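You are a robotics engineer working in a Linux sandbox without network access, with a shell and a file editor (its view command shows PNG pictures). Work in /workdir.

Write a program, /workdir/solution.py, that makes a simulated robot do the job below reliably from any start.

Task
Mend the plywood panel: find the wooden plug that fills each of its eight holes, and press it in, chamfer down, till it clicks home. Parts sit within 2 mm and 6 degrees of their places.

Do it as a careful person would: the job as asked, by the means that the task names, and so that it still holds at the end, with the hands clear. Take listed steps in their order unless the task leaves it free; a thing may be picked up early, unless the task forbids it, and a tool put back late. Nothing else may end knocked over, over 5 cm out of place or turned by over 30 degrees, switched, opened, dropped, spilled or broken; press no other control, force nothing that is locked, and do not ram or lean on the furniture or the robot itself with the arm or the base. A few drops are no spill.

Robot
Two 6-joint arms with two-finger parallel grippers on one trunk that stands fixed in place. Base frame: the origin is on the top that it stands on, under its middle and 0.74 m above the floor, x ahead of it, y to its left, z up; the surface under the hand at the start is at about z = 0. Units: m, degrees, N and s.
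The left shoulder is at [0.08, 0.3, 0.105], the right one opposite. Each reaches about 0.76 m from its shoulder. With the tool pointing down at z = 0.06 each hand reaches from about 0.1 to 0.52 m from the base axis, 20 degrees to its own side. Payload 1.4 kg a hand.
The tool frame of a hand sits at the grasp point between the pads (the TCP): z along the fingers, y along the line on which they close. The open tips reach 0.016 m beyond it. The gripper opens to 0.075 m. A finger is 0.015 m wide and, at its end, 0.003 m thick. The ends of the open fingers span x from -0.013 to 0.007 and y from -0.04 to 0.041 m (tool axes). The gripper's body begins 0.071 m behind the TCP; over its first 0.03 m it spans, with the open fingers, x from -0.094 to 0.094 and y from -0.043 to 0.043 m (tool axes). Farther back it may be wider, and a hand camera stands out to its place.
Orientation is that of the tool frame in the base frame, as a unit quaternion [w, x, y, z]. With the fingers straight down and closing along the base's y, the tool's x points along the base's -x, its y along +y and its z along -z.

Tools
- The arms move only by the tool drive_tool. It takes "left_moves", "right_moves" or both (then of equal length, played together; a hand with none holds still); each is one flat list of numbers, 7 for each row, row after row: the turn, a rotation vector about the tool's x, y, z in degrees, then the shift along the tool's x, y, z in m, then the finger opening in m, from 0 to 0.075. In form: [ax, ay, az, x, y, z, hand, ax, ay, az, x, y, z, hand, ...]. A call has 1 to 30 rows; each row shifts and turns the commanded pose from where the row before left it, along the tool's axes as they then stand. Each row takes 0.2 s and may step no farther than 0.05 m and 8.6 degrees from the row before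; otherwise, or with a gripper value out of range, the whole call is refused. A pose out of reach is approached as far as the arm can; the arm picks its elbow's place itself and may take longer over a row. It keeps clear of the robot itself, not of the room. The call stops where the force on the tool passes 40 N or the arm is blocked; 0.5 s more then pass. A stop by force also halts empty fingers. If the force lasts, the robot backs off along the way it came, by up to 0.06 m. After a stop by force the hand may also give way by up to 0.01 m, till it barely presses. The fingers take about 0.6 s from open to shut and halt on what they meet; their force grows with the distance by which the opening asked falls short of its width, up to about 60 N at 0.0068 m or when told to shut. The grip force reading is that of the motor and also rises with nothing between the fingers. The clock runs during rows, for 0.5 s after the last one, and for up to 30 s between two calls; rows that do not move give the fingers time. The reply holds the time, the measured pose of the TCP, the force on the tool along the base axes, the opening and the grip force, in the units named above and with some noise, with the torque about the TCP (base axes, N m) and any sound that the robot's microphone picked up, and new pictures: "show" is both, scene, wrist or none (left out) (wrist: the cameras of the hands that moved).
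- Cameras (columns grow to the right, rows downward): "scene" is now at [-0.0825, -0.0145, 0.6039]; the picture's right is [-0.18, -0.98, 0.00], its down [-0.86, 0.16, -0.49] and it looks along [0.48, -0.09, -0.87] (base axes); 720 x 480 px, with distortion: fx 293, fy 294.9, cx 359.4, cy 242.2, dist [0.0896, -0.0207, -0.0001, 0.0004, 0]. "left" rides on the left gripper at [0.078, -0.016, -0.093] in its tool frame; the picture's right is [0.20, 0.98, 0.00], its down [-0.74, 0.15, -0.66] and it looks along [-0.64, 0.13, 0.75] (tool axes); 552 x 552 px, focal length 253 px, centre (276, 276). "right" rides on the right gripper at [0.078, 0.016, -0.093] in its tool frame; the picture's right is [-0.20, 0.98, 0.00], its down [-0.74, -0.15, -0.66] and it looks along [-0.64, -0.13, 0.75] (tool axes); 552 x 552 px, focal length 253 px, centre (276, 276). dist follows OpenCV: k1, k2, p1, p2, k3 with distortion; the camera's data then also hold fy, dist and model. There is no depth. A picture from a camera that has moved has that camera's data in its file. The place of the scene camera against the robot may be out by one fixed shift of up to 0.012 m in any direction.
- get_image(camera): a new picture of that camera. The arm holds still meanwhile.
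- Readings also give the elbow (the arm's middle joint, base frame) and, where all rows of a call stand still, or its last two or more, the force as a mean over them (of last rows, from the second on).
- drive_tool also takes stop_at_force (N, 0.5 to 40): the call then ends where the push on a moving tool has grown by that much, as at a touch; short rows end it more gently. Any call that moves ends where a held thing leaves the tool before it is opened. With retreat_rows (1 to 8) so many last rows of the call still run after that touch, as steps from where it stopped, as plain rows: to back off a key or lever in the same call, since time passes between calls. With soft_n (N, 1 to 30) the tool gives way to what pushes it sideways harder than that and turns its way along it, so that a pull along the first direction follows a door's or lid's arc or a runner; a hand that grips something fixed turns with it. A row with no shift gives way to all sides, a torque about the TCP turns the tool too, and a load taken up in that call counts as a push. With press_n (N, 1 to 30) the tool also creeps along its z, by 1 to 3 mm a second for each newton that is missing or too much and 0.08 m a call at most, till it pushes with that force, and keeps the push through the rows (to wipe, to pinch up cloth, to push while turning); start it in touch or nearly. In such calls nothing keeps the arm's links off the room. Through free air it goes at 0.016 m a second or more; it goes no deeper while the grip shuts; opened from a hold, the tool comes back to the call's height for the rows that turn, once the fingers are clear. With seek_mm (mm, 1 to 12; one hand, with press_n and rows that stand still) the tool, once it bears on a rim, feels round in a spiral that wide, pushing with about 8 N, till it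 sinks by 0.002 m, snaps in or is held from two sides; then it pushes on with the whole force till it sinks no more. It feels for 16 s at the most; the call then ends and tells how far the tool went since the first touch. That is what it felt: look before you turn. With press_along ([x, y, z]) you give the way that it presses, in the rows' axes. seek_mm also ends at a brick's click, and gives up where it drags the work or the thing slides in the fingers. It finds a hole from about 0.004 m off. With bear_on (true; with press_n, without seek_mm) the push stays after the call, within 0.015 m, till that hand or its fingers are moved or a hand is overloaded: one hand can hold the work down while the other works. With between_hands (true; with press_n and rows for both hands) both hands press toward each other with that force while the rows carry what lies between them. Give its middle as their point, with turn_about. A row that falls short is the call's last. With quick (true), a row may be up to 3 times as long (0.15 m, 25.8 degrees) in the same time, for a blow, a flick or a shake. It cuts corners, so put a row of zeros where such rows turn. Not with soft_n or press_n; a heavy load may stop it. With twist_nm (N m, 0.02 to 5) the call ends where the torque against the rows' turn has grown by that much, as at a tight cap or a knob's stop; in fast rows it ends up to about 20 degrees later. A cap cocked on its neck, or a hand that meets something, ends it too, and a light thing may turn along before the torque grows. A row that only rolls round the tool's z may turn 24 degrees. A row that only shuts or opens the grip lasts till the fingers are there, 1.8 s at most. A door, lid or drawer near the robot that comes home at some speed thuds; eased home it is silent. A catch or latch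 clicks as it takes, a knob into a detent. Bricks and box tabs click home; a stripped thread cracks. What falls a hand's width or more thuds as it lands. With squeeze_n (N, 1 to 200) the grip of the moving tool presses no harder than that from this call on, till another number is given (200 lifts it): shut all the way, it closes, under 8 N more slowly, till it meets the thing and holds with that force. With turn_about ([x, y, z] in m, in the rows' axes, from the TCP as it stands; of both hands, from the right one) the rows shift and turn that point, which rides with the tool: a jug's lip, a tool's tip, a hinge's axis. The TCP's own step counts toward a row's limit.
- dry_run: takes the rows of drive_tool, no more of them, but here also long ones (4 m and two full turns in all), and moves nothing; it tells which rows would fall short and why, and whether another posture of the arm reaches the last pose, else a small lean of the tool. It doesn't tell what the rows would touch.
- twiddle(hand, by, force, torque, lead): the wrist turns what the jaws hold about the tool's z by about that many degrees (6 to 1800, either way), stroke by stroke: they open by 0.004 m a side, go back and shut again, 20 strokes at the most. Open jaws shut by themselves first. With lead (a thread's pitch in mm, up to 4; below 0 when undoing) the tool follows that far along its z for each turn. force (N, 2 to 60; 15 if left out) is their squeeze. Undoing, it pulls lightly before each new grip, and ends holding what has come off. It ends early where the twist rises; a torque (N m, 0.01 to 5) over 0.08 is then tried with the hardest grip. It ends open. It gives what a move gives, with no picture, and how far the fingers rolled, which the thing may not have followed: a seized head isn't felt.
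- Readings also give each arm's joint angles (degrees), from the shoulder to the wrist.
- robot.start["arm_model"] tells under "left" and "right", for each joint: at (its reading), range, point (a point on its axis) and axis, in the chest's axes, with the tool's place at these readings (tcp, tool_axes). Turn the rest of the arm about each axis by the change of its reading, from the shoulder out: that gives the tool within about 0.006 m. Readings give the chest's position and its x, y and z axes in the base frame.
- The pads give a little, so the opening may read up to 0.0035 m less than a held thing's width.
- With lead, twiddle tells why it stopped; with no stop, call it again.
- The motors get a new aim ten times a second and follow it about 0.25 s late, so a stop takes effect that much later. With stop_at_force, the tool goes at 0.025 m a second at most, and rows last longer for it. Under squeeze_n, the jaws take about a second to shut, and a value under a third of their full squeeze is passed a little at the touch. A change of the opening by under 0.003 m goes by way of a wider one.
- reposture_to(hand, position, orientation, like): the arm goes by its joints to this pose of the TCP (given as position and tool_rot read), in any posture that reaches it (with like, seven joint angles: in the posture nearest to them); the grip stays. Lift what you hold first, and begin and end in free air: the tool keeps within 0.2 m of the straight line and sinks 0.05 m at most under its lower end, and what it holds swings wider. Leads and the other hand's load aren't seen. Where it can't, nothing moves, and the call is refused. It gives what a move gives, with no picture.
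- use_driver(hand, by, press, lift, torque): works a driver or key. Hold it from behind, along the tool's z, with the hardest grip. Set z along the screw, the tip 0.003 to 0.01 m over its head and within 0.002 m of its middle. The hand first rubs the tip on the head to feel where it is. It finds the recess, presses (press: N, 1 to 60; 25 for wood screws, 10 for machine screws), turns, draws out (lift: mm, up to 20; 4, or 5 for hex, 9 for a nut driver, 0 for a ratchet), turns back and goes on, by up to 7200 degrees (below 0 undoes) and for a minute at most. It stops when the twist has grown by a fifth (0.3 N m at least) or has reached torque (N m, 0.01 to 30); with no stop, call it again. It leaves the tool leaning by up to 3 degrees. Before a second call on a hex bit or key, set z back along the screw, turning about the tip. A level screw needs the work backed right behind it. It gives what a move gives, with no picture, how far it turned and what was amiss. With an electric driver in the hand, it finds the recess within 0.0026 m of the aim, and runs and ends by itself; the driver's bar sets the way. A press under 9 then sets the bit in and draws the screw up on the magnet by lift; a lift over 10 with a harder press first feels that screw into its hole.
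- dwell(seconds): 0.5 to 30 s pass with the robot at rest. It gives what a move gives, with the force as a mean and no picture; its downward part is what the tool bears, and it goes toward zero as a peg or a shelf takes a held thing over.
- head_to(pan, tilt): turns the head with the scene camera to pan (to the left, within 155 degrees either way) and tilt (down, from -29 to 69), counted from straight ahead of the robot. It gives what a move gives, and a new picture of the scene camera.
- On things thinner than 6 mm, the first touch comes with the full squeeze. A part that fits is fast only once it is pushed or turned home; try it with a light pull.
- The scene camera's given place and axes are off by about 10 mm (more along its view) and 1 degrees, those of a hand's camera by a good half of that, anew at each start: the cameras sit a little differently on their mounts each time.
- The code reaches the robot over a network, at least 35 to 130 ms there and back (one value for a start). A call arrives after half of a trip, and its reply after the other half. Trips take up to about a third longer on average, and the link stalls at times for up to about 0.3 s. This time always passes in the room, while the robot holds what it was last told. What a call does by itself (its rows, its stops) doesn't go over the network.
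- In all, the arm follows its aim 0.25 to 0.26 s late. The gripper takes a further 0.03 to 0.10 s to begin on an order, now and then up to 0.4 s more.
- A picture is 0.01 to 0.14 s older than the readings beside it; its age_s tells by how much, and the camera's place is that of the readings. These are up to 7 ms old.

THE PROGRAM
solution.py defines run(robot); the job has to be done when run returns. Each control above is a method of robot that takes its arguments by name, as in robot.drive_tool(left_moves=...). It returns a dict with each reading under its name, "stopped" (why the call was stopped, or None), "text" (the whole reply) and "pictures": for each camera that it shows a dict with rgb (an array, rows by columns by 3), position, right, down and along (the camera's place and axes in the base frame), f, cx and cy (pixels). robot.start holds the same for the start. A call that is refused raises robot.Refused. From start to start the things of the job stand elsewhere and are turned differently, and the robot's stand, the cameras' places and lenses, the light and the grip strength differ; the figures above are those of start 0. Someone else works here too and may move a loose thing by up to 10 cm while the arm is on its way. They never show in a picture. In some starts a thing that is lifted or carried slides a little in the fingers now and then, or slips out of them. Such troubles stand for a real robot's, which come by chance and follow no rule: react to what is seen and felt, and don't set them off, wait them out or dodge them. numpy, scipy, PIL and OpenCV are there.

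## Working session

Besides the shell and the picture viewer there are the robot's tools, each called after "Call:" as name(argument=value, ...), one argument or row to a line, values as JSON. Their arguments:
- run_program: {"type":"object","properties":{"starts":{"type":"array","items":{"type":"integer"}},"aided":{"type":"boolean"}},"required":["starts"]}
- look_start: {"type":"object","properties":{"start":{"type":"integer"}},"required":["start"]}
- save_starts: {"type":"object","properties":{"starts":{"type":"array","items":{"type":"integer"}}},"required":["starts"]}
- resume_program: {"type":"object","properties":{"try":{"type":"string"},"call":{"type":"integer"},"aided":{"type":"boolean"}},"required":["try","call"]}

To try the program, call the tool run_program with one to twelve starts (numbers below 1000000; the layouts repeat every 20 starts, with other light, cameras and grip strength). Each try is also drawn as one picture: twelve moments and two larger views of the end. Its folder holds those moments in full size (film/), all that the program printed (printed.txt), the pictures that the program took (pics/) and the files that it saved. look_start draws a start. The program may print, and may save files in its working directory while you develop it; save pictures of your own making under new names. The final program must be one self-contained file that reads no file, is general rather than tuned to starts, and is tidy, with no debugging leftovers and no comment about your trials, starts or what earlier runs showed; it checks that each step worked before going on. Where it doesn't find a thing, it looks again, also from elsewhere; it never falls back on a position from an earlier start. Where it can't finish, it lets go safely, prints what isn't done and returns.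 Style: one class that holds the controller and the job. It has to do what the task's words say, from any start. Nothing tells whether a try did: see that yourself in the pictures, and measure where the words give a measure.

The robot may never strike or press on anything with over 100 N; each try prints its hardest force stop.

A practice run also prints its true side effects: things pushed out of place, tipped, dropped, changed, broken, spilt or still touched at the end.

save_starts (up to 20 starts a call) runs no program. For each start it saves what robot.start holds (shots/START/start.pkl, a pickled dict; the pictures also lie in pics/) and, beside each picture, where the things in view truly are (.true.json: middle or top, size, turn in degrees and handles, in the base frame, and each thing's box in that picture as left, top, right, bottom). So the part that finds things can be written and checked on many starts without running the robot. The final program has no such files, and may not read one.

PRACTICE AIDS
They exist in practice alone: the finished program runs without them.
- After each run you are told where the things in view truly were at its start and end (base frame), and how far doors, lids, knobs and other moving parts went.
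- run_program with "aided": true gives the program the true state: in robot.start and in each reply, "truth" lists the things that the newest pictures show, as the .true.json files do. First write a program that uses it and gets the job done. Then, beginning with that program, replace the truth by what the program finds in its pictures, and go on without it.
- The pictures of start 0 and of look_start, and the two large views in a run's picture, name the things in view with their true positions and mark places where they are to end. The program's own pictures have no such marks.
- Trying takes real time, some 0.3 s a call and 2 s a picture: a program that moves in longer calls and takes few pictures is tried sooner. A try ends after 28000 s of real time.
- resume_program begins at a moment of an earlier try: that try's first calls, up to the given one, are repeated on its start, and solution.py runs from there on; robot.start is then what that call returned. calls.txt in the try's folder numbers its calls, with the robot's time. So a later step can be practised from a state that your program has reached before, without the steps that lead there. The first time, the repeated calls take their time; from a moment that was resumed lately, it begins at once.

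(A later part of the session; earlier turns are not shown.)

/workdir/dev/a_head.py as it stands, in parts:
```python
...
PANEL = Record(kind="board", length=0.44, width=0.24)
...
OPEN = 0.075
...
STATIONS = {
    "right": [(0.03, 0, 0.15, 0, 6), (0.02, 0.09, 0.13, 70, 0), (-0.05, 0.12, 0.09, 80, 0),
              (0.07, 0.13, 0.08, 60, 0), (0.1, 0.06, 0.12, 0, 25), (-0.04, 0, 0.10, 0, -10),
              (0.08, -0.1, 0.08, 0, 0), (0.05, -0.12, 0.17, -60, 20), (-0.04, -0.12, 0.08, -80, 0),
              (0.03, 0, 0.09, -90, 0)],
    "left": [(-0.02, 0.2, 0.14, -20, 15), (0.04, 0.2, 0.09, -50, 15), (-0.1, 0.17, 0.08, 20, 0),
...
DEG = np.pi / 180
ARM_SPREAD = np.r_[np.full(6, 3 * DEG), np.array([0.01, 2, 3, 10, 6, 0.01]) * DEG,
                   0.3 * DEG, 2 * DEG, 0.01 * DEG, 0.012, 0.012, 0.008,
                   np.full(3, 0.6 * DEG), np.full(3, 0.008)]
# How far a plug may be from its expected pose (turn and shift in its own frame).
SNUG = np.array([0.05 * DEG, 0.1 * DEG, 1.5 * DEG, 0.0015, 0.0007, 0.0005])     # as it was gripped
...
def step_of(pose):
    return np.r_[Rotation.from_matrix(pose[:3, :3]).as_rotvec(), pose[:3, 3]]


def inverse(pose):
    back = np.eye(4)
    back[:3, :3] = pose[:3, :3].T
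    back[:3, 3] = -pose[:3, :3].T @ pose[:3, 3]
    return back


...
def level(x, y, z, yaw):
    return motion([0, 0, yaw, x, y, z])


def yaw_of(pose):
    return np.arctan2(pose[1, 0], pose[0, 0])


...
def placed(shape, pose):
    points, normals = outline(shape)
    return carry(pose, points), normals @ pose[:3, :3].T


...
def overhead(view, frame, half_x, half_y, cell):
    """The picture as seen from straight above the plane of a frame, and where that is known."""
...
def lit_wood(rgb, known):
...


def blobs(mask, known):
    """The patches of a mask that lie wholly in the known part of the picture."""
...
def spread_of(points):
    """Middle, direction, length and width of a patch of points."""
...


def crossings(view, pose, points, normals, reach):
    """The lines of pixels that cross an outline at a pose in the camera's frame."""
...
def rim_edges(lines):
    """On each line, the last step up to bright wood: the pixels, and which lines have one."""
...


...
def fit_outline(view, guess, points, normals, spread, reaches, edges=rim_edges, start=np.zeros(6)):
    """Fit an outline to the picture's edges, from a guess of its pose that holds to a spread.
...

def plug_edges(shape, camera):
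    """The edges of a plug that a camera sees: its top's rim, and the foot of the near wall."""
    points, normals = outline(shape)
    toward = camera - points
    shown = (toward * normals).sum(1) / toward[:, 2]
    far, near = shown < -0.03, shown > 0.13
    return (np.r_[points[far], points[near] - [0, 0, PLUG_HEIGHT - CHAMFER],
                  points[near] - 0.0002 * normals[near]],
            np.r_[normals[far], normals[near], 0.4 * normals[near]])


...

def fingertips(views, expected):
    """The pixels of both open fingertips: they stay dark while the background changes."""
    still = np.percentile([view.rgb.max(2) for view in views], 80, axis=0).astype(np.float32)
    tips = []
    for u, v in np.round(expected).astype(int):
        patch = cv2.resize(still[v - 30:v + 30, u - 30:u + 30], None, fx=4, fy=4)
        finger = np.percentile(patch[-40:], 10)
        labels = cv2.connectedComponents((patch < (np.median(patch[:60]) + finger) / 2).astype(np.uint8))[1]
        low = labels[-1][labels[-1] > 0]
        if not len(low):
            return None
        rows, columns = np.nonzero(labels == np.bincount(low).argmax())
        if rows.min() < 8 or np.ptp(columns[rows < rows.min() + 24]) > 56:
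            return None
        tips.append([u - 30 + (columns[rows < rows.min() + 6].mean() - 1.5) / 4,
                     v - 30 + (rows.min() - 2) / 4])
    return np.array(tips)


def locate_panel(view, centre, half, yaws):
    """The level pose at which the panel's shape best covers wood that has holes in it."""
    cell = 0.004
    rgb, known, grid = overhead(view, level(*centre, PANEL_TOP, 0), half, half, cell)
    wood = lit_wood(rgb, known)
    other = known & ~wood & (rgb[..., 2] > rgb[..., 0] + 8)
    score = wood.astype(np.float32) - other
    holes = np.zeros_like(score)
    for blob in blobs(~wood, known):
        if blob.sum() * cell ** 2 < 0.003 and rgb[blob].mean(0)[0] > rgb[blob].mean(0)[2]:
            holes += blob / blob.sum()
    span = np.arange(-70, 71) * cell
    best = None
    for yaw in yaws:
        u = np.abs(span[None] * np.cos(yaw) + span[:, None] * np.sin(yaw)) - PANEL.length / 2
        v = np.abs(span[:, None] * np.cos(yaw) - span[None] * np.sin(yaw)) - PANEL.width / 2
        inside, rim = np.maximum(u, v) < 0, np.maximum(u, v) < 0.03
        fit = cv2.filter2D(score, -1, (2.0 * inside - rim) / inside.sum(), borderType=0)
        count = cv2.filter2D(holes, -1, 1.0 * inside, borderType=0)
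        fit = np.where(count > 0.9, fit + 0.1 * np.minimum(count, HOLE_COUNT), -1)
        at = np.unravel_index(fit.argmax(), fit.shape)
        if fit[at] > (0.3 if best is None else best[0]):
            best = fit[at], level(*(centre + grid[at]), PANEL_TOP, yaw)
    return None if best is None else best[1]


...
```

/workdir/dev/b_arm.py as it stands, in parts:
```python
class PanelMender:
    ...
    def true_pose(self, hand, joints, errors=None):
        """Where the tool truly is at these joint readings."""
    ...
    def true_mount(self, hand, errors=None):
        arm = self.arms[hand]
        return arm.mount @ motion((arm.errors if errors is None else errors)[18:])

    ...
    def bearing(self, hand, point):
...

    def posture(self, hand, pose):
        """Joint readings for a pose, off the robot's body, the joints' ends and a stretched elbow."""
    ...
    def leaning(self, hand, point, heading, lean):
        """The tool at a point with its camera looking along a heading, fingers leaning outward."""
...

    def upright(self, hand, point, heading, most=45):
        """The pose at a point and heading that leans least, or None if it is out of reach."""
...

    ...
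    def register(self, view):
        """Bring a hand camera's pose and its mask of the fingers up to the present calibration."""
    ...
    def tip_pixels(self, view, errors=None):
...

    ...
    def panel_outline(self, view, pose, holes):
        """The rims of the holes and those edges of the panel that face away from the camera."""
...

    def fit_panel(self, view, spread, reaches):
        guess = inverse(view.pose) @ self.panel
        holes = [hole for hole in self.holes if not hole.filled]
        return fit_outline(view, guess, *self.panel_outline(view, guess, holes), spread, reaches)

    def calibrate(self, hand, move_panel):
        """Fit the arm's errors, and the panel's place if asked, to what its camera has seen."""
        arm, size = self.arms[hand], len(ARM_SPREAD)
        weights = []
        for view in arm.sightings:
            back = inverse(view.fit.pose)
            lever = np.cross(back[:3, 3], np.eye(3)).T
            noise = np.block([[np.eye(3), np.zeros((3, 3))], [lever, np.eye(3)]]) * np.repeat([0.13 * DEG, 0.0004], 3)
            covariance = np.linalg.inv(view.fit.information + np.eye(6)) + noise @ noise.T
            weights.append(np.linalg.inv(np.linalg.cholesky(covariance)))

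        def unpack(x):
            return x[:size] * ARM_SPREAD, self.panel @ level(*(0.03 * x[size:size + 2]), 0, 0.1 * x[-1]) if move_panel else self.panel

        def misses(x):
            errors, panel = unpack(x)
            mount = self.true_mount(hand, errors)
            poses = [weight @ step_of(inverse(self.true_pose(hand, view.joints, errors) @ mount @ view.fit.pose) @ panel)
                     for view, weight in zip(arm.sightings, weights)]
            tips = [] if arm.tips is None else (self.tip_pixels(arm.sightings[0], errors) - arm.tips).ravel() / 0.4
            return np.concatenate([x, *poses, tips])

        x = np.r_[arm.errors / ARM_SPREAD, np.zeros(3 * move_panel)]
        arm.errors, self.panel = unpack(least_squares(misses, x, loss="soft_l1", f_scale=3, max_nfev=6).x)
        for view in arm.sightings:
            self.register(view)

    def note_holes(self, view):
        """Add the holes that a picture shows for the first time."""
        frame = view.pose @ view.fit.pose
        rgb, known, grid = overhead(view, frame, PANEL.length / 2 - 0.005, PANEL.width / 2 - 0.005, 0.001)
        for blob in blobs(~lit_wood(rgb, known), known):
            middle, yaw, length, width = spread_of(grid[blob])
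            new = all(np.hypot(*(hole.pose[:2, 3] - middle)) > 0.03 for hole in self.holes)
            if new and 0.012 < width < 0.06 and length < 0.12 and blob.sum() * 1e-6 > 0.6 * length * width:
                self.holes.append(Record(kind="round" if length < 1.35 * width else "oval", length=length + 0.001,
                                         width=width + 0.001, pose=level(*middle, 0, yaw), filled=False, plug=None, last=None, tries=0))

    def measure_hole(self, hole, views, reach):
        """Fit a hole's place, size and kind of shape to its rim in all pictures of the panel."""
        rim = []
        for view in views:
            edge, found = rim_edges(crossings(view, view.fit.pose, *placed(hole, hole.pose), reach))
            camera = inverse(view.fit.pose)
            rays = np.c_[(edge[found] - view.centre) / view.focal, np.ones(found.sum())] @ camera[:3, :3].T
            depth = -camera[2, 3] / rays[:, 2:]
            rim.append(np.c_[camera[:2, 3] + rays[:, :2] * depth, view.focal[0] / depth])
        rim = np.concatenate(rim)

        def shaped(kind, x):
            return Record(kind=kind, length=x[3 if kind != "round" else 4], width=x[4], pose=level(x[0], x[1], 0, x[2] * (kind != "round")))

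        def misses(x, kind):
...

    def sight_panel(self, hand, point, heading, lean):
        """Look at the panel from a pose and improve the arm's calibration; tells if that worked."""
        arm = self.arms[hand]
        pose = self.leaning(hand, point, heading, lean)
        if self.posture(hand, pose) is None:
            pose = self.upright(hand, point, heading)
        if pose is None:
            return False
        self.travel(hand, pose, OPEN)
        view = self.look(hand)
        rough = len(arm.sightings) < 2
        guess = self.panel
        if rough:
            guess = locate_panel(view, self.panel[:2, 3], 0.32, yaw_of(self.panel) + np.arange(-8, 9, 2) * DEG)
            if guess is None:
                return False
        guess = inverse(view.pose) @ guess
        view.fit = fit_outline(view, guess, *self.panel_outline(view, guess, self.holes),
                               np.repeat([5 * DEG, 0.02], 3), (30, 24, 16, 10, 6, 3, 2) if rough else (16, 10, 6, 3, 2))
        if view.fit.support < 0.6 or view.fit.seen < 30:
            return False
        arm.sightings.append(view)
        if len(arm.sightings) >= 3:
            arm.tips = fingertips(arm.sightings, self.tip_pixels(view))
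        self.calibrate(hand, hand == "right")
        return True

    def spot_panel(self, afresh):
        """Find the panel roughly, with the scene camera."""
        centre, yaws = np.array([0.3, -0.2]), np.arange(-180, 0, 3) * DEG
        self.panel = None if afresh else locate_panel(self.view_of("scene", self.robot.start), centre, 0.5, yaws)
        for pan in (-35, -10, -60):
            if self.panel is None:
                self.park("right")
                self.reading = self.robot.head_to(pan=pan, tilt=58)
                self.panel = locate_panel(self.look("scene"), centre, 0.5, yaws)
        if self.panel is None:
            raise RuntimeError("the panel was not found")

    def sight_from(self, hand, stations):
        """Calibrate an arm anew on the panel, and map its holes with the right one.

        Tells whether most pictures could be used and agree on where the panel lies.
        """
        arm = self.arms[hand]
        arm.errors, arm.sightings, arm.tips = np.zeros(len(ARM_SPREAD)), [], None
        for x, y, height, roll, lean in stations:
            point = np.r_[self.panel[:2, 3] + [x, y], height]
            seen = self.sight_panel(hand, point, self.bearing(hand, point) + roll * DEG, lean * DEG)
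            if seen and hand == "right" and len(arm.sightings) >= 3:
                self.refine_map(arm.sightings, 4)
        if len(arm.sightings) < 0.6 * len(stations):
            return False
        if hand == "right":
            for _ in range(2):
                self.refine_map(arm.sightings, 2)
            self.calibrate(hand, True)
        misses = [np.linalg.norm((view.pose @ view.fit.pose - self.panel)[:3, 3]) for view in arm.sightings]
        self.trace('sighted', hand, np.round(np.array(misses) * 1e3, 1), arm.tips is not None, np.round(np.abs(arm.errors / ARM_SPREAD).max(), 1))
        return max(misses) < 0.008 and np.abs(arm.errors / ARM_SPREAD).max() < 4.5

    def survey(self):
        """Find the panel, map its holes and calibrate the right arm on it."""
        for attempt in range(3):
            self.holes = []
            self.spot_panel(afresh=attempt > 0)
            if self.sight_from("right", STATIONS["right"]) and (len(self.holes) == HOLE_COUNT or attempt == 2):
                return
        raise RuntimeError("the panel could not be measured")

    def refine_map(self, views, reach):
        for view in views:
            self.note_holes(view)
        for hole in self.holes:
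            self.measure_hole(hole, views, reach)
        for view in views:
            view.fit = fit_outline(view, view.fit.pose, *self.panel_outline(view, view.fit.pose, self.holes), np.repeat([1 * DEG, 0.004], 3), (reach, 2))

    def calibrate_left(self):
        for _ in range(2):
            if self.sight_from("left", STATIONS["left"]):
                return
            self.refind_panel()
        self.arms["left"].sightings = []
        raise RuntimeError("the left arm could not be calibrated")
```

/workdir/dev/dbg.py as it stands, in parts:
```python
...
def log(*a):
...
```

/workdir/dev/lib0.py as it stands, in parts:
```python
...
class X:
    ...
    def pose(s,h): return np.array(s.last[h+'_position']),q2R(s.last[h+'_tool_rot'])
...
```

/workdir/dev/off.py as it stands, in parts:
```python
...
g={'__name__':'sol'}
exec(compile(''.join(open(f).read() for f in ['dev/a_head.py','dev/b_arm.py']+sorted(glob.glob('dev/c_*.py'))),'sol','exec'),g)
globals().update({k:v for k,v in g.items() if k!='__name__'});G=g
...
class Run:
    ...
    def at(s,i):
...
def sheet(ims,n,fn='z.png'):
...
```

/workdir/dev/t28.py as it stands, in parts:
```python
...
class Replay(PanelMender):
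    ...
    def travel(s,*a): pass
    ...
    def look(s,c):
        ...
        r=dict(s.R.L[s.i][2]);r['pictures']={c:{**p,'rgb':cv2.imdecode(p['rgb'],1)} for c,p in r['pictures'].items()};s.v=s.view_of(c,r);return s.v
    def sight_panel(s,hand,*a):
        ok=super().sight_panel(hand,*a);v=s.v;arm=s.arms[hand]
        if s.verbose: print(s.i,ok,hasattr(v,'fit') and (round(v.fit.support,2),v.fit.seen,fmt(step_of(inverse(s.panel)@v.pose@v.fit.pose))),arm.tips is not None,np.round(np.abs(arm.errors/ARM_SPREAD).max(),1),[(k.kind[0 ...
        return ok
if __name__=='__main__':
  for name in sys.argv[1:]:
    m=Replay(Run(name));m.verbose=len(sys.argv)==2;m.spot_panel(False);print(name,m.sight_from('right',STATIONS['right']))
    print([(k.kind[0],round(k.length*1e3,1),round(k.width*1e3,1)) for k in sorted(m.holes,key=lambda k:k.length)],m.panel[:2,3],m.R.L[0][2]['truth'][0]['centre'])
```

```bash
cd /workdir; python - <<'E'
p='dev/a_head.py';s=open(p).read()
old=s[s.index("def fingertips(views, expected):"):s.index("def locate_panel")]
new='''def fingertip(still, near):
    """The pixel at the top of a dark finger that reaches up into a window, or None."""
    u, v = np.round(near).astype(int)
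    patch = cv2.resize(still[v - 30:v + 30, u - 30:u + 30], None, fx=4, fy=4)
    ground, finger = np.median(patch[:60]), np.percentile(patch[-40:], 10)
    labels = cv2.connectedComponents((patch < (ground + finger) / 2).astype(np.uint8))[1]
    low = labels[-1][labels[-1] > 0]
    if not len(low) or finger > 0.75 * ground:
        return None
    rows, columns = np.nonzero(labels == np.bincount(low).argmax())
    if rows.min() < 8 or np.ptp(columns[rows < rows.min() + 24]) > 56:
        return None
    return np.array([u - 30 + (columns[rows < rows.min() + 6].mean() - 1.5) / 4,
                     v - 30 + (rows.min() - 2) / 4])


def fingertips(views, expected):
    """The pixels of both open fingertips, or None: they stay dark while the background changes."""
    still = np.percentile([view.rgb.max(2) for view in views], 80, axis=0).astype(np.float32)
    for aside, down in product((0, 15, -15), repeat=2):
        tips = expected + [aside, down]
        for _ in range(2):
            tips = [None if tip is None else fingertip(still, tip) for tip in tips]
        if all(tip is not None for tip in tips) and np.abs(np.diff(tips - expected, axis=0)).max() < 15:
            return np.array(tips)
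    return None


'''
s=s.replace(old,new)
open(p,'w').write(s)
p='dev/b_arm.py';s=open(p).read()
old=s[s.index("    def note_holes(self, view):"):s.index("    def sight_panel")]
new='''    def note_holes(self, view):
        """Add the holes that a picture shows for the first time."""
        frame = view.pose @ view.fit.pose
        rgb, known, grid = overhead(view, frame, PANEL.length / 2 - 0.005, PANEL.width / 2 - 0.005, 0.001)
        for blob in blobs(~lit_wood(rgb, known), known):
            middle, yaw, length, width = spread_of(grid[blob])
            new = all(np.hypot(*(hole.pose[:2, 3] - middle)) > 0.03 for hole in self.holes)
            if new and 0.012 < width < 0.06 and length < 0.12 and blob.sum() * 1e-6 > 0.6 * length * width:
                hole = Record(kind="round" if length < 1.35 * width else "oval", length=length + 0.001,
                              width=width + 0.001, pose=level(*middle, 0, yaw),
                              filled=False, plug=None, last=None, tries=0)
                self.measure_hole(hole, [view], 6)
                self.holes.append(hole)

    def measure_hole(self, hole, views, reach):
        """Fit a hole's place, size and kind of shape to its rim in pictures of the panel."""
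        fits = []
        for kind in ["round"] if hole.kind == "round" else ["oval", "boat"]:
            shape = Record(**{**vars(hole), "kind": kind})
            for span in [reach] if kind == hole.kind else [8, reach]:
                shape, support = fit_shape(shape, rim_points(shape, views, span), span)
            fits.append((support, shape))
        vars(hole).update(vars(max(fits, key=lambda fit: fit[0])[1]))

'''
s=s.replace(old,new)
s=s.replace('''            arm.tips = fingertips(arm.sightings, self.tip_pixels(view))
''','''            tips = fingertips(arm.sightings, self.tip_pixels(view, 0 * ARM_SPREAD))
            arm.tips = arm.tips if tips is None else tips
''')
s=s.replace("        if len(arm.sightings) < 0.6 * len(stations):","        if len(arm.sightings) < 0.6 * len(stations) or arm.tips is None:")
s=s.replace("np.round(np.array(misses) * 1e3, 1), arm.tips is not None,","[round(x * 1e3, 1) for x in misses], [round(v.fit.support, 2) for v in arm.sightings],")
open(p,'w').write(s)
p='dev/a_head.py';s=open(p).read()
s=s.replace('''def plug_edges(shape, camera):''','''def rim_points(hole, views, reach):
    """Points of a hole's rim on the panel, as pictures show them: x, y and pixels to the metre."""
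    rim = []
    for view in views:
        edge, found = rim_edges(crossings(view, view.fit.pose, *placed(hole, hole.pose), reach))
        camera = inverse(view.fit.pose)
        rays = np.c_[(edge[found] - view.centre) / view.focal, np.ones(found.sum())] @ camera[:3, :3].T
        depth = -camera[2, 3] / rays[:, 2:]
        rim.append(np.c_[camera[:2, 3] + rays[:, :2] * depth, view.focal[0] / depth])
    return np.concatenate(rim)


def fit_shape(hole, rim, reach):
    """The hole of the same kind that fits some rim points best, and how many of them lie on it."""
    def shaped(x):
        if hole.kind == "round":
            x = [x[0], x[1], 0, x[4], x[4]]
        return Record(kind=hole.kind, pose=level(x[0], x[1], 0, x[2]), length=x[3], width=x[4])

    def misses(x):
        shape = shaped(x)
        points, normals = (part[:, :2] for part in placed(shape, shape.pose))
        nearest = ((rim[:, None, :2] - points) ** 2).sum(2).argmin(1)
        return ((rim[:, :2] - points[nearest]) * normals[nearest]).sum(1) * rim[:, 2]

    if len(rim) < 20:
        return hole, 0
    fit = least_squares(misses, np.r_[hole.pose[:2, 3], yaw_of(hole.pose), hole.length, hole.width],
                        loss="cauchy", f_scale=reach / 5, x_scale=[1, 1, 30, 1, 1], max_nfev=12)
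    return shaped(fit.x), np.sum(1 / (1 + fit.fun ** 2))


def plug_edges(shape, camera):''')
open(p,'w').write(s)
E
time python dev/t28.py 024_start30 | sed 's/np.float64//g' | tail -9 | cut -c1-220;  python dev/t28.py 024_start26 024_start27 024_start31 024_start32 021_start28 021_start29 019_start22 019_start24 019_start25 | sed 's/np.float64//g' | tr -d "()'" | grep -v -E "^0.*True"
```

```text
10 True ((0.79), 189, array([-0.9, -1. , -0.6, -1.3, -1.2,  1.7])) True 6.2 [('r', 26, 26), ('r', 39, 39), ('b', 82, 28), ('o', 46, 20), ('b', 58, 18), ('r', 30, 30)]
12 True ((0.62), 379, array([-0.1, -0.1, -0.1,  0.8, -0.4,  1.8])) True 5.7 [('r', 26, 26), ('r', 39, 39), ('b', 82, 28), ('o', 46, 20), ('b', 58, 18), ('r', 30, 30)]
14 True ((0.94), 201, array([ 0.8, -0. ,  0.7,  0.9,  0.4, -2.4])) True 6.5 [('r', 26, 26), ('r', 39, 39), ('b', 82, 28), ('o', 46, 20), ('b', 58, 18), ('r', 30, 30), ('o', 61, 30), ('r', 20, 20)]
16 True ((0.77), 281, array([ 0.3, -0.1,  0.1, -0.2,  0.7, -0.3])) True 5.4 [('r', 26, 26), ('r', 39, 39), ('b', 82, 28), ('o', 46, 20), ('b', 58, 18), ('r', 30, 30), ('o', 61, 30), ('r', 20, 20)]
18 True ((0.75), 292, array([-0.3, -2.2, -0.3, -1.2,  0.2, -2.8])) True 4.4 [('r', 26, 26), ('r', 39, 39), ('b', 82, 28), ('o', 46, 20), ('b', 58, 18), ('r', 30, 30), ('o', 62, 30), ('r', 20, 20)]
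20 True ((0.74), 390, array([ 0.8, -0.2,  0.2, -1.9, -1.1, -0.4])) True 2.8 [('r', 26, 26), ('r', 39, 39), ('b', 83, 28), ('o', 46, 20), ('b', 58, 18), ('r', 30, 30), ('o', 62, 30), ('r', 20, 20)]
sighted right [(0.7), (0.8), (2.0), (0.5), (1.0), (1.9), (1.4), (3.1), (1.2), (1.8)] [(0.95), (0.98), (0.99), (0.94), (1.0), (0.88), (0.94), (0.86), (0.9), (0.93)] 1.7
024_start30 True
[('r', (20.4), (20.4)), ('r', (25.7), (25.7)), ('r', (30.2), (30.2)), ('r', (40.1), (40.1)), ('o', (45.9), (20.4)), ('b', (58.6), (18.5)), ('o', (62.1), (30.5)), ('b', (82.0), (28.1))] [ 0.3551 -0.2682] [0.35, -0.271, 0.
sighted right [0.7, 0.4, 1.0, 1.1, 0.6, 1.3, 0.9, 0.4, 0.8, 0.9] [1.0, 0.98, 1.0, 0.97, 1.0, 0.99, 1.0, 0.99, 1.0, 0.99] 1.2
[r, 20.4, 20.4, r, 25.4, 25.4, r, 30.4, 30.4, r, 40.3, 40.3, o, 46.2, 20.5, b, 58.5, 18.4, o, 62.0, 30.5, b, 82.5, 28.3] [ 0.3451 -0.2779] [0.344, -0.272, 0.012]
sighted right [0.4, 0.5, 1.0, 1.0, 0.6, 1.1, 0.3, 0.5, 0.8, 0.8] [0.99, 0.93, 0.99, 0.93, 1.0, 0.97, 0.99, 0.97, 0.99, 0.96] 1.2
[r, 20.3, 20.3, r, 25.3, 25.3, r, 30.3, 30.3, r, 40.2, 40.2, o, 46.2, 20.4, b, 58.4, 18.3, o, 62.0, 30.4, b, 82.4, 28.3] [ 0.3602 -0.2759] [0.364, -0.282, 0.012]
sighted right [1.2, 0.5, 0.4, 0.6, 0.7, 1.0, 0.7, 0.4, 1.2] [0.99, 0.97, 0.99, 0.95, 1.0, 1.0, 0.99, 1.0, 0.97] 1.0
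[r, 20.5, 20.5, r, 25.5, 25.5, r, 30.5, 30.5, r, 40.4, 40.4, o, 46.4, 20.5, b, 58.7, 18.5, o, 62.2, 30.7, b, 82.7, 28.3] [ 0.2659 -0.2828] [0.279, -0.289, 0.012]
sighted right [0.5, 0.6, 0.6, 0.4, 0.8, 1.4, 0.4, 0.9, 0.7, 0.8] [0.96, 0.93, 0.99, 0.94, 1.0, 0.92, 0.98, 0.96, 0.99, 0.94] 1.1
[r, 20.4, 20.4, r, 25.4, 25.4, r, 30.3, 30.3, r, 40.3, 40.3, o, 46.2, 20.4, b, 58.4, 18.3, o, 62.1, 30.4, b, 82.6, 28.3] [ 0.3634 -0.2823] [0.362, -0.282, 0.012]
sighted right [0.5, 0.6, 0.4, 0.6, 0.6, 1.1, 0.6, 0.5, 0.7, 0.8] [0.99, 0.92, 1.0, 0.94, 1.0, 0.97, 1.0, 0.99, 0.98, 0.96] 0.8
[r, 20.4, 20.4, r, 25.4, 25.4, r, 30.4, 30.4, r, 40.3, 40.3, o, 46.3, 20.5, b, 58.5, 18.4, o, 62.2, 30.4, b, 82.5, 28.3] [ 0.2754 -0.2901] [0.284, -0.286, 0.012]
sighted right [0.6, 0.5, 0.8, 0.8, 0.6, 0.2, 0.7, 0.4, 0.5] [0.99, 0.96, 0.99, 0.95, 1.0, 0.99, 0.98, 0.99, 0.99] 1.2
[r, 20.5, 20.5, r, 25.5, 25.5, r, 30.5, 30.5, r, 40.4, 40.4, o, 46.4, 20.6, b, 58.6, 18.5, o, 62.2, 30.6, b, 82.7, 28.3] [ 0.2605 -0.2946] [0.277, -0.294, 0.012]
sighted right [0.5, 0.5, 0.7, 0.2, 0.7, 1.3, 0.4, 0.9, 1.1, 1.3] [0.99, 1.0, 1.0, 0.97, 1.0, 1.0, 1.0, 1.0, 1.0, 1.0] 1.5
[r, 20.5, 20.5, r, 25.4, 25.4, r, 30.4, 30.4, r, 40.4, 40.4, o, 46.4, 20.6, b, 58.6, 18.4, o, 62.1, 30.5, b, 82.6, 28.3] [ 0.3304 -0.2738] [0.33, -0.271, 0.012]
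sighted right [0.7, 0.4, 0.9, 0.7, 0.8, 1.4, 0.3, 0.6, 1.2, 1.4] [1.0, 0.95, 1.0, 0.92, 1.0, 1.0, 0.98, 0.99, 0.99, 0.98] 0.9
[r, 20.4, 20.4, r, 25.3, 25.3, r, 30.4, 30.4, r, 40.3, 40.3, o, 46.2, 20.5, b, 58.5, 18.4, o, 62.0, 30.4, b, 82.5, 28.3] [ 0.3504 -0.2706] [0.354, -0.268, 0.012]
sighted right [0.5, 0.1, 0.4, 0.4, 0.8, 1.0, 0.6, 0.5, 0.7, 0.7] [0.97, 0.93, 0.98, 0.92, 1.0, 0.92, 0.98, 0.93, 0.99, 0.97] 0.9
[r, 20.4, 20.4, r, 25.4, 25.4, r, 30.3, 30.3, r, 40.3, 40.3, o, 46.2, 20.5, b, 58.4, 18.3, o, 62.0, 30.3, b, 82.5, 28.3] [ 0.2899 -0.2766] [0.285, -0.272, 0.012]
real	0m39.416s
user	0m42.434s
sys	0m0.300s
```

```bash
cd /workdir; python - <<'E'
p='dev/b_arm.py';s=open(p).read()
old=s[s.index("    def sight_panel("):s.index("    def spot_panel")]
new='''    def sight_panel(self, hand, point, heading, lean):
        """Look at the panel from a pose, if it is in reach, and find it in the picture."""
        pose = self.leaning(hand, point, heading, lean)
        if self.posture(hand, pose) is None:
            pose = self.upright(hand, point, heading)
        if pose is None:
            return None
        self.travel(hand, pose, OPEN)
        view, guess, reaches = self.look(hand), None, (16, 10, 6, 3, 2)
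        if len(self.arms[hand].sightings) < 2:
            yaws = yaw_of(self.panel) + np.arange(-8, 9, 2) * DEG
            guess, reaches = locate_panel(view, self.panel[:2, 3], 0.32, yaws), (30, 24) + reaches
        view.fit = self.fit_panel(view, np.repeat([5 * DEG, 0.02], 3), reaches, guess)
        return view

'''
s=s.replace(old,new)
old=s[s.index("    def fit_panel("):s.index("    def calibrate(")]
new='''    def fit_panel(self, view, spread, reaches, guess=None):
        guess = inverse(view.pose) @ (self.panel if guess is None else guess)
        holes = [hole for hole in self.holes if not hole.filled]
        return fit_outline(view, guess, *self.panel_outline(view, guess, holes), spread, reaches)

'''
s=s.replace(old,new)
old=s[s.index("    def calibrate("):s.index("    def note_holes(")]
new='''    def calibrate(self, hand, views):
        """Fit an arm's errors to its pictures of the panel; the right arm also places the panel."""
        arm, size, weights = self.arms[hand], len(ARM_SPREAD), []
        arm.sightings = [view for view in views if view.fit.support > 0.6 and view.fit.seen > 25]
        if len(arm.sightings) >= 3:
            arm.tips = fingertips(views, self.tip_pixels(views[0], 0 * ARM_SPREAD))
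        for view in arm.sightings:
            lever = np.cross(inverse(view.fit.pose)[:3, 3], np.eye(3)).T
            noise = np.block([[np.eye(3), 0 * lever], [lever, np.eye(3)]]) * ARM_NOISE
            covariance = np.linalg.inv(view.fit.information + np.eye(6)) + noise @ noise.T
            weights.append(np.linalg.inv(np.linalg.cholesky(covariance)))

        def unpack(x):
            across, along, turn = x[size:] * [0.03, 0.03, 0.1] * (hand == "right")
            return x[:size] * ARM_SPREAD, self.panel @ level(across, along, 0, turn)

        def misses(x):
            errors, panel = unpack(x)
            mount, parts = self.true_mount(hand, errors), [x]
            for view, weight in zip(arm.sightings, weights):
                seen = self.true_pose(hand, view.joints, errors) @ mount @ view.fit.pose
                parts.append(weight @ step_of(inverse(seen) @ panel))
            if arm.tips is not None:
                parts.append((self.tip_pixels(views[0], errors) - arm.tips).ravel() / 0.4)
            return np.concatenate(parts)

        fit = least_squares(misses, np.r_[arm.errors / ARM_SPREAD, 0, 0, 0],
                            loss="soft_l1", f_scale=3, max_nfev=6)
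        arm.errors, self.panel = unpack(fit.x)
        for view in views:
            self.register(view)

'''
s=s.replace(old,new)
old=s[s.index("        arm = self.arms[hand]\n        arm.errors, arm.sightings, arm.tips = np.zeros"):s.index("        misses = [np.linalg.norm((view.pose @ view.fit.pose")]
new='''        arm, views = self.arms[hand], []
        arm.errors, arm.sightings, arm.tips = np.zeros(len(ARM_SPREAD)), [], None
        for x, y, height, roll, lean in STATIONS[hand]:
            point = np.r_[self.panel[:2, 3] + [x, y], height]
            view = self.sight_panel(hand, point, self.bearing(hand, point) + roll * DEG, lean * DEG)
            if view is not None:
                views.append(view)
                self.calibrate(hand, views)
        for reaches in [(8, 4, 2), (4, 2), (3, 2), (2, 2), (2, 2)] if hand == "right" else [(4, 2)]:
            if hand == "right":
                self.map_holes(arm.sightings, reaches[0])
            for view in views:
                view.fit = self.fit_panel(view, np.repeat([0.5 * DEG, 0.003], 3), reaches)
            self.calibrate(hand, views)
        if len(arm.sightings) < 0.6 * len(STATIONS[hand]) or arm.tips is None:
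            return False
'''
s=s.replace(old,new)
s=s.replace("def sight_from(self, hand, stations):","def sight_from(self, hand):").replace(', STATIONS["right"])',')').replace(', STATIONS["left"])',')')
old=s[s.index("    def refine_map("):s.index("    def calibrate_left(")]
s=s.replace(old,'')
s=s.replace('''    def note_holes(self, view):
        """Add the holes that a picture shows for the first time."""
        frame = view.pose @ view.fit.pose
''','''    def map_holes(self, views, reach):
        for view in views:
            self.note_holes(view)
        for hole in self.holes:
            self.measure_hole(hole, views, reach)

    def note_holes(self, view):
        """Add the holes that a picture shows for the first time."""
        frame = view.pose @ view.fit.pose
''')
s=s.replace('''        for reaches in [(8, 4, 2)''','''        for view in views:
            view.fit = self.fit_panel(view, np.repeat([0.5 * DEG, 0.003], 3), (8, 4, 2))
        for reaches in [(8, 4, 2)''')
open(p,'w').write(s)
p='dev/a_head.py';s=open(p).read()
s=s.replace("# How far a plug may be from","ARM_NOISE = np.repeat([0.13 * DEG, 0.0004], 3)     # what no such model explains\n# How far a plug may be from")
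open(p,'w').write(s)
p='dev/t28.py';s=open(p).read()
s=s.replace("m.sight_from('right',STATIONS['right'])","m.sight_from('right')").replace("        return ok","        return ok").replace("print(s.i,ok,","print(s.i,")
open(p,'w').write(s)
E
time python dev/t28.py 024_start30 | sed 's/np.float64//g' | tr -d "()'" | cut -c1-220;  python dev/t28.py 024_start26 024_start27 024_start31 024_start32 021_start29 019_start25 | sed 's/np.float64//g' | tr -d "()'" | grep -v -E "^0.*True"
```

```text
2 1.0, 51, array[ -1.5,   0.7,   3.4,  -0.1, -53. ,   0.9] False 0.0 []
4 1.0, 52, array[  1.1,   0.8,  -0. , -15.4,  -7.7,   8. ] False 0.5 []
6 1.0, 39, array[ 0.2,  0.2, -0.1, -1.5,  3.2, -1.3] False 0.5 []
8 1.0, 39, array[ 0. ,  0.1, -0.3,  0.1,  0.4,  0.1] True 0.9 []
10 1.0, 32, array[ 0.1,  0.3, -0.3, -0.1,  0.7,  0.7] True 1.0 []
12 1.0, 64, array[-0.4, -0. , -0.2,  0.5, -1. ,  0.7] False 0.9 []
14 1.0, 37, array[ 0.2, -0. , -0.1,  0.3,  0.9,  1.1] True 0.9 []
16 1.0, 58, array[-0.4,  0.1, -0.4, -0.9,  0.7, -0.9] True 1.0 []
18 1.0, 42, array[-0. , -0.2, -0.2,  0.3,  0.9, -0.2] True 1.1 []
20 1.0, 50, array[-0.2, -0.1,  0.1, -1.1, -0.3, -0.2] True 1.1 []
sighted right [0.3, 0.6, 1.1, 0.6, 0.4, 1.4, 1.2, 0.6, 0.6, 0.8] [1.0, 0.99, 0.99, 0.97, 1.0, 0.98, 1.0, 1.0, 1.0, 1.0] 0.9
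024_start30 True
[r, 20.5, 20.5, r, 25.4, 25.4, r, 30.4, 30.4, r, 40.4, 40.4, o, 46.3, 20.5, b, 58.5, 18.4, o, 62.1, 30.5, b, 82.6, 28.3] [ 0.3575 -0.2671] [0.35, -0.271, 0.012]
sighted right [0.7, 0.4, 0.9, 1.0, 0.6, 1.3, 0.9, 0.4, 0.9, 0.9] [1.0, 0.98, 1.0, 0.97, 1.0, 0.99, 1.0, 0.99, 1.0, 0.99] 1.2
[r, 20.4, 20.4, r, 25.3, 25.3, r, 30.4, 30.4, r, 40.3, 40.3, o, 46.3, 20.5, b, 58.5, 18.4, o, 62.0, 30.4, b, 82.4, 28.3] [ 0.3451 -0.2778] [0.344, -0.272, 0.012]
sighted right [0.4, 0.5, 1.0, 1.0, 0.6, 1.2, 0.3, 0.5, 0.8, 0.8] [0.99, 0.93, 0.99, 0.93, 1.0, 0.97, 0.99, 0.97, 0.99, 0.96] 1.2
[r, 20.3, 20.3, r, 25.3, 25.3, r, 30.3, 30.3, r, 40.2, 40.2, o, 46.2, 20.5, b, 58.4, 18.2, o, 62.0, 30.4, b, 82.4, 28.3] [ 0.3603 -0.2758] [0.364, -0.282, 0.012]
sighted right [1.1, 0.6, 0.4, 0.6, 0.8, 1.0, 0.7, 0.4, 1.2] [0.98, 0.97, 0.99, 0.95, 1.0, 1.0, 0.99, 1.0, 0.97] 1.0
[r, 20.5, 20.5, r, 25.5, 25.5, r, 30.5, 30.5, r, 40.4, 40.4, o, 46.5, 20.5, b, 58.7, 18.5, o, 62.1, 30.6, b, 82.7, 28.3] [ 0.266  -0.2827] [0.279, -0.289, 0.012]
sighted right [0.6, 0.6, 0.6, 0.5, 0.8, 1.4, 0.4, 0.8, 0.7, 0.7] [0.96, 0.93, 0.99, 0.95, 0.99, 0.92, 0.98, 0.97, 0.99, 0.94] 1.1
[r, 20.4, 20.4, r, 25.4, 25.4, r, 30.3, 30.3, r, 40.3, 40.3, o, 46.2, 20.4, b, 58.4, 18.3, o, 61.9, 30.4, b, 82.6, 28.4] [ 0.3635 -0.2823] [0.362, -0.282, 0.012]
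sighted right [0.4, 0.6, 0.8, 0.8, 0.6, 0.2, 0.6, 0.4, 0.6] [0.99, 0.96, 0.99, 0.95, 1.0, 0.99, 0.98, 0.99, 0.99] 1.2
[r, 20.5, 20.5, r, 25.4, 25.4, r, 30.5, 30.5, r, 40.4, 40.4, o, 46.5, 20.6, b, 58.6, 18.4, o, 62.1, 30.5, b, 82.6, 28.3] [ 0.2605 -0.2945] [0.277, -0.294, 0.012]
sighted right [0.5, 0.1, 0.4, 0.4, 0.8, 1.0, 0.6, 0.4, 0.7, 0.7] [0.97, 0.93, 0.98, 0.92, 1.0, 0.92, 0.98, 0.93, 0.99, 0.97] 0.9
[r, 20.4, 20.4, r, 25.4, 25.4, r, 30.3, 30.3, r, 40.3, 40.3, o, 46.2, 20.5, b, 58.4, 18.3, o, 62.0, 30.3, b, 82.5, 28.3] [ 0.2899 -0.2767] [0.285, -0.272, 0.012]
real	0m36.471s
user	0m37.946s
sys	0m0.519s
```

```bash
cd /workdir; python - <<'E'
p='dev/b_arm.py';s=open(p).read()
s=s.replace('''            arm.tips = fingertips(views, self.tip_pixels(views[0], 0 * ARM_SPREAD))
''','''            tips = fingertips(views, self.tip_pixels(views[0], 0 * ARM_SPREAD))
            arm.tips = arm.tips if tips is None else tips
''')
open(p,'w').write(s)
E
cat > dev/t29.py <<'E'
import pickle,sys,glob,numpy as np
from scipy.spatial.transform import Rotation as Ro
for d in sum([sorted(glob.glob('runs/'+a+'*')) for a in sys.argv[1:]],[]):
    L=pickle.load(open(d+'/log.pkl','rb'));prev={};ev=[]
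    for i,(n,k,r) in enumerate(L):
        if 'time' not in r or 'truth' not in r: continue
        for t in r['truth']:
            if 'tray' in t['name'] or 'sound' in t['name']: continue
            c=np.array(t['centre']);h=min(('left','right'),key=lambda h:np.linalg.norm(c-r[h+'_position']))
            rel=Ro.from_quat(np.roll(r[h+'_tool_rot'],-1)).inv().apply(c-r[h+'_position'])
            held=np.linalg.norm(rel)<0.05 and r[h+'_grasp_force']>20 and r[h+'_opening']>0.01
            now=(c,rel,held,r[h+'_opening'],np.linalg.norm(rel),i)
            p=prev.get(t['name'])
            if p:
                if p[2] and not held and k.get(h+'_moves',[0])[-1]==0: ev.append((i,t['name'],'OUT',p[0].tolist(),c.tolist(),t['tilt']))
                elif not p[2] and not held and min(p[4],now[4])>0.07 and np.linalg.norm(c-p[0])>0.005: ev.append((i,t['name'],'moved',np.round(c-p[0],3).tolist(),t['tilt']))
                elif p[2] and held and np.linalg.norm(c-p[0])<0.06 and np.linalg.norm(rel-p[1])>0.004 and not k.get('seek_mm'): ev.append((i,t['name'],'slid',np.round(rel-p[1],3).tolist()))
            prev[t['name']]=now
    print(d[5:],ev[:6])
E
python dev/t29.py 013 019 021 024 | tr -d "'" | cut -c1-400
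```

```text
013_start1 [(600, large boat plug, OUT, [0.284, -0.631, 0.012], [0.284, -0.631, 0.012], 0)]
019_start22 []
019_start24 [(195, medium round plug, slid, [-0.005, 0.002, 0.0]), (241, large oval plug, slid, [-0.022, -0.007, 0.002]), (363, tiny round plug, slid, [-0.013, 0.0, -0.001]), (441, tiny round plug, slid, [-0.005, 0.0, 0.002]), (515, tiny round plug, slid, [-0.005, 0.001, 0.001]), (578, small oval plug, slid, [-0.004, 0.002, -0.001])]
019_start25 [(631, small oval plug, slid, [-0.004, -0.001, 0.0]), (806, small round plug, slid, [0.004, 0.002, 0.001]), (884, small round plug, slid, [0.004, 0.001, 0.001])]
021_start26 []
021_start27 []
021_start28 [(85, small boat plug, slid, [-0.006, -0.0, 0.0]), (173, large boat plug, slid, [-0.008, 0.004, -0.0]), (252, large oval plug, moved, [-0.002, -0.055, 0.0], 0), (328, tiny round plug, slid, [-0.006, 0.001, 0.001]), (383, small oval plug, slid, [0.003, -0.004, 0.001]), (439, large round plug, slid, [-0.005, 0.0, 0.0])]
021_start29 [(46, small round plug, moved, [0.044, 0.015, 0.0], 0), (95, small boat plug, OUT, [0.374, 0.082, 0.012], [0.374, 0.082, 0.012], 0), (133, large boat plug, slid, [-0.008, 0.001, -0.001]), (134, large boat plug, slid, [0.002, 0.003, 0.002]), (408, large oval plug, slid, [-0.016, -0.005, 0.001]), (554, small oval plug, slid, [-0.007, -0.001, -0.001])]
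024_start26 [(46, small round plug, moved, [0.029, 0.04, 0.0], 0), (48, small round plug, moved, [0.029, 0.04, 0.0], 0), (58, tiny round plug, OUT, [0.218, 0.166, 0.012], [0.218, 0.166, 0.012], 0), (282, tiny round plug, slid, [-0.006, -0.001, -0.0]), (340, large round plug, slid, [-0.005, -0.001, -0.001])]
024_start27 [(145, small boat plug, slid, [-0.003, -0.003, -0.0]), (552, tiny round plug, slid, [-0.004, -0.003, -0.0])]
024_start30 [(287, small oval plug, slid, [0.008, 0.001, 0.001]), (296, large boat plug, moved, [0.041, -0.032, 0.0], 0), (816, tiny round plug, slid, [0.009, -0.001, -0.001]), (817, tiny round plug, slid, [-0.005, -0.001, 0.004]), (839, small oval plug, OUT, [0.354, -0.269, 0.111], [0.371, -0.194, 0.031], 16)]
024_start31 [(191, small boat plug, moved, [0.063, 0.005, 0.0], 0), (207, small boat plug, slid, [-0.015, -0.003, 0.002]), (343, tiny round plug, slid, [-0.013, -0.001, -0.0]), (403, large round plug, slid, [-0.012, -0.001, -0.0])]
024_start32 [(97, small boat plug, slid, [-0.005, 0.0, 0.001])]
```

```bash
cd /workdir; cat > dev/t29.py <<'E'
import pickle,sys,glob,numpy as np
from scipy.spatial.transform import Rotation as Ro
for d in sum([sorted(glob.glob('runs/'+a+'*')) for a in sys.argv[1:]],[]):
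    L=pickle.load(open(d+'/log.pkl','rb'));ev=[];hold=None;mx=0;last={}
    for i,(n,k,r) in enumerate(L):
        if 'time' in r:
            rd=r;h=[h for h in('left','right') if h+'_moves' in k]
            if h and k[h[0]+'_moves'][-1]>0: hold=None
            if hold and rd[hold[0]+'_opening']<0.005: ev.append((i,hold[1],'OUT',[(t['centre'],t['tilt']) for t in r['truth'] if t['name']==hold[1]]));hold=None
        if n!='get_image' or k['camera']=='scene' or 'truth' not in r: continue
        h=k['camera']
        for t in r['truth']:
            if 'tray' in t['name'] or 'sound' in t['name']: continue
            c=np.array(t['centre']);rel=Ro.from_quat(np.roll(rd[h+'_tool_rot'],-1)).inv().apply(c-rd[h+'_position'])
            if np.linalg.norm(rel)<0.04 and rd[h+'_grasp_force']>20 and rd[h+'_opening']>0.01:
                last.pop(t['name'],0)
                if hold and hold[1]==t['name']:
                    e=np.linalg.norm(rel-hold[2]);mx=max(mx,e)
                    if e>0.003: ev.append((i,t['name'],'slid',np.round(rel-hold[2],3).tolist()))
                hold=(h,t['name'],rel)
            else:
                if t['name'] in last and np.linalg.norm(c-last[t['name']])>0.015 and c[2]<0.02: ev.append((i,t['name'],'moved',np.round(c-last[t['name']],3).tolist()))
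                last[t['name']]=c
    print(d[5:],round(mx*1e3,1),ev[:6])
E
python dev/t29.py 013 019 021_start28 021_start29 024 | tr -d "'" | cut -c1-330
```

```text
013_start1 20.1 [(66, small boat plug, slid, [0.006, -0.01, -0.004]), (99, small round plug, slid, [0.008, -0.017, -0.001]), (142, large oval plug, slid, [-0.002, -0.018, -0.003]), (163, large boat plug, slid, [0.005, -0.005, -0.002]), (181, large boat plug, slid, [0.003, 0.012, -0.004]), (235, large boat plug, slid, [0.002, 0.0
019_start22 7.6 [(59, large boat plug, slid, [-0.001, 0.001, -0.005]), (83, small round plug, slid, [-0.002, -0.002, -0.004]), (107, medium round plug, slid, [0.003, -0.002, -0.005]), (154, small boat plug, slid, [0.003, -0.0, -0.007]), (187, small oval plug, slid, [0.0, 0.002, -0.005]), (245, large oval plug, slid, [-0.004, -0.
019_start24 9.9 [(81, small boat plug, slid, [0.0, 0.004, -0.007]), (105, large boat plug, slid, [-0.003, -0.002, -0.004]), (137, medium round plug, slid, [-0.004, -0.005, -0.002]), (194, medium round plug, slid, [0.003, 0.006, 0.0]), (215, medium round plug, slid, [-0.001, -0.007, -0.001]), (240, large oval plug, slid, [0.0, 0.
019_start25 9.4 [(61, large boat plug, slid, [0.001, 0.002, -0.004]), (103, medium round plug, slid, [-0.003, 0.003, -0.001]), (155, medium round plug, slid, [0.005, -0.004, -0.0]), (190, medium round plug, slid, [-0.003, 0.004, -0.002]), (242, medium round plug, slid, [0.005, -0.006, -0.0]), (280, medium round plug, slid, [-0.0
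021_start28 16.6 [(59, small round plug, slid, [0.002, 0.014, -0.004]), (84, small boat plug, slid, [-0.002, 0.007, 0.002]), (106, small boat plug, slid, [0.008, 0.003, -0.003]), (139, medium round plug, slid, [-0.009, -0.005, -0.002]), (193, large boat plug, slid, [0.003, -0.01, -0.002]), (253, large oval plug, moved, [-0.002, 
021_start29 29.0 [(47, small round plug, moved, [0.044, 0.015, 0.0]), (98, small round plug, slid, [-0.008, -0.0, -0.006]), (132, large boat plug, slid, [-0.005, 0.005, 0.001]), (153, large boat plug, slid, [0.004, -0.016, -0.0]), (177, medium round plug, slid, [-0.007, -0.006, -0.002]), (209, small boat plug, slid, [-0.001, 0.0
024_start26 6.4 [(47, small round plug, moved, [0.035, 0.048, 0.0]), (49, small round plug, moved, [0.023, 0.032, 0.0]), (61, small round plug, slid, [0.001, 0.006, -0.0]), (99, small boat plug, slid, [0.003, -0.002, -0.005]), (157, large boat plug, slid, [-0.0, 0.002, -0.003]), (181, medium round plug, slid, [-0.002, 0.001, -0.
024_start27 9.2 [(57, small round plug, slid, [-0.006, 0.001, -0.006]), (81, large boat plug, slid, [-0.002, -0.002, -0.004]), (105, medium round plug, slid, [0.003, -0.004, -0.0]), (144, small boat plug, slid, [-0.002, 0.001, 0.002]), (166, small boat plug, slid, [0.002, 0.007, -0.004]), (526, small oval plug, slid, [0.007, 0.0
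024_start30 10.8 [(95, small round plug, slid, [-0.004, -0.009, -0.002]), (120, small boat plug, slid, [-0.003, 0.007, 0.002]), (252, medium round plug, slid, [0.003, 0.01, -0.001]), (286, small oval plug, slid, [0.004, -0.01, -0.0]), (297, large boat plug, moved, [0.041, -0.032, 0.0]), (539, tiny round plug, slid, [0.003, 0.008
024_start31 20.2 [(62, medium round plug, slid, [0.005, -0.02, -0.001]), (100, large boat plug, slid, [-0.004, -0.014, -0.004]), (139, small round plug, slid, [-0.009, 0.016, -0.003]), (177, small oval plug, slid, [-0.006, -0.002, -0.001]), (192, small boat plug, moved, [0.065, 0.005, 0.0]), (206, small boat plug, slid, [-0.0, 0
024_start32 4.7 [(55, small round plug, slid, [0.001, -0.003, -0.002]), (96, small boat plug, slid, [0.001, 0.003, 0.002]), (118, small boat plug, slid, [0.0, -0.003, -0.002]), (165, tiny round plug, slid, [0.002, -0.002, -0.003]), (434, large round plug, slid, [0.003, -0.0, 0.0]), (505, large boat plug, slid, [0.0, 0.002, -0.00
```

```bash
cd /workdir; for d in runs/021_start2[89] runs/024_start{26,27,31,32}; do echo $d $(grep -c " grip " $d/dbg.txt); grep -B1 " slid " $d/dbg.txt | grep -v "^--" | paste - - | sed -E 's/ +/ /g' | cut -c1-120; done; python dev/t29.py 013 019 021_start28 021_start29 024 | grep -o "([0-9]*, '[a-z ]*', 'OUT'[^)]*)" ; awk '$1>=825 && $1<=842' runs/024_start30/dbg.txt | cut -c1-130
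```

```text
runs/021_start28 22
82 158s grip [-0. 0. 0.3 -0.1 0.4 -0.6] 0.87	82 158s slid [ 0. -1.1 0.1 0.6 0.3 -2.1] 0.96
runs/021_start29 30
96 183s grip [-0. 0. -0. -0.9 -0.4 0.7] 0.79	96 183s slid [-0. 1.4 0. -2.3 -0.6 3.3] 0.98
427 792s grip [ 0. -0. 0.4 0.9 -0. 1.3] 0.75	427 792s slid [ 0. -1.3 2.1 0.5 0.4 1.9] 0.78
429 798s grip [ 0. -0. -2.1 1.1 -1. 0.8] 0.71	429 798s slid [ 0. -0.9 0.4 0. 0.1 3.5] 0.93
551 1022s grip [ 0. -0. 2.5 -4.6 0.1 -0.2] 0.83	551 1022s slid [-0. -3.2 -1.7 -5.7 -0.6 2.1] 0.96
runs/024_start26 21
59 134s grip [-0. -0. 0. -0.2 -0.3 1.1] 0.84	59 134s slid [-0. -0.3 0. -1.1 -0. 2.4] 0.9
runs/024_start27 18
142 264s grip [ 0. 0. -0.6 -1.1 -0.3 -0.9] 0.82	142 264s slid [ 0. -0.4 0.2 -0. 0.1 -3.2] 0.92
549 927s grip [-0. -0. 0. 0.2 -0.5 -1.1] 0.8	549 927s slid [-0. 0.6 -0. 2.6 0.1 -4.8] 0.98
runs/024_start31 20
340 566s grip [-0. 0. 0. 0.1 -0.1 -1.1] 0.72	340 566s slid [-0. 2.3 -0. 1.9 0.2 -3.6] 0.98
runs/024_start32 21
503 733s grip [ 0. -0. 0. 0.8 -0.8 -0. ] 0.83	503 733s slid [ 0. -1.3 0.1 1.1 -0.9 -0.8] 0.93
543 795s grip [ 0. -0. 0.8 2.5 -1.7 1.4] 0.7	543 795s slid [ 0. 0.6 0.4 1.5 -1.5 2.8] 0.69
545 797s grip [ 0. -0. 0.8 2.4 -1.7 1.4] 0.67	545 797s slid [ -0. -17.7 0. -7.6 -0.4 1.3] 0.68
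826 1322s blob [ 0.323 -0.679] [[82, 0.24, 0.34, 20.0]]
826 1322s blob [ 0.328 -0.592] [[46, 0.15, 0.84, 20.8]]
826 1322s plan right True 1.2252 [ 0.3283 -0.592   0.0208] 1.4823
831 1328s down [-0.2 -0.1 -0.   0.6 -0.2  1.3]
832 1329s shut 0.0189 0.0205
834 1331s grip [ 0.   0.  -0.3  2.   0.3  0.1] 1.0
836 1335s grip [ 0.   0.   0.4 -5.7 -0.4 -0.3] 0.68
836 1335s    slid [ -0.  -20.    0.7  -9.4  -0.7  -0.6] 0.84
836 1335s panel [-0.1  0.2 -0.3  1.5  1.7  0.9] 1.0 77 0.0 0
838 1338s refind [-0.5 -0.  -0.4  1.3 -0.2  0.3] 0.7744
839       >> stopped in row 11 (right hand): the held thing left the tool; the commanded pose is now the measured one  
839 1342s TROUBLE a plug slipped out of the fingers
839 1342s ===== round hole of 40 by 40 mm 5
841 1345s blob [0.307 0.049] [[40, 0.11, 0.98, 20.9], [46, 0.87, 0.39, 20.0]]
841 1345s blob [0.217 0.041] [[20, 0.01, 0.75, 16.0]]
841 1345s plan right True 2.0876 [0.308  0.0495 0.0209] 32.0548
```

```bash
cd /workdir; cat > dev/t25.py <<'E'
exec(open('dev/off.py').read())
R=Run('024_start30')
for i in range(831,842):
    n,k,r=R.L[i]
    print(i,n,r.get('right_position'),r.get('right_opening'),r.get('right_grasp_force'),r.get('heard'),[(t['centre'],t['tilt'],t['yaw']) for t in r.get('truth',[]) if 'small oval' in t['name']])
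sheet([R.at(i)[1].rgb[60:400,100:450] for i in (834,836,838)],3)
E
python dev/t25.py
```

```text
831 drive_tool [0.3256, -0.5884, 0.0371] 0.0368 0.0 None [([0.324, -0.594, 0.012], 0, 2.0)]
832 drive_tool [0.3258, -0.5887, 0.0369] 0.0189 52.0 None [([0.324, -0.593, 0.012], 0, 2.0)]
833 drive_tool [0.3269, -0.5924, 0.0812] 0.0189 52.2 None [([0.325, -0.598, 0.056], 0, 2.0)]
834 get_image None None None None [([0.325, -0.598, 0.056], 0, 2.0)]
835 drive_tool [0.4023, -0.1196, 0.0801] 0.0189 51.6 None [([0.399, -0.118, 0.057], 2, 96.0)]
836 get_image None None None None [([0.399, -0.118, 0.057], 2, 96.0)]
837 drive_tool [0.3522, -0.2711, 0.1315] 0.0189 52.2 None [([0.354, -0.269, 0.111], 8, 7.0)]
838 get_image None None None None [([0.354, -0.269, 0.111], 8, 7.0)]
839 drive_tool [0.3831, -0.1598, 0.0934] 0.0002 40.2 None [([0.371, -0.194, 0.031], 16, -24.0)]
840 drive_tool [0.294, 0.0434, 0.0877] 0.0749 0.1 None [([0.371, -0.194, 0.031], 16, -24.0)]
841 get_image None None None None [([0.371, -0.194, 0.031], 16, -24.0)]
```

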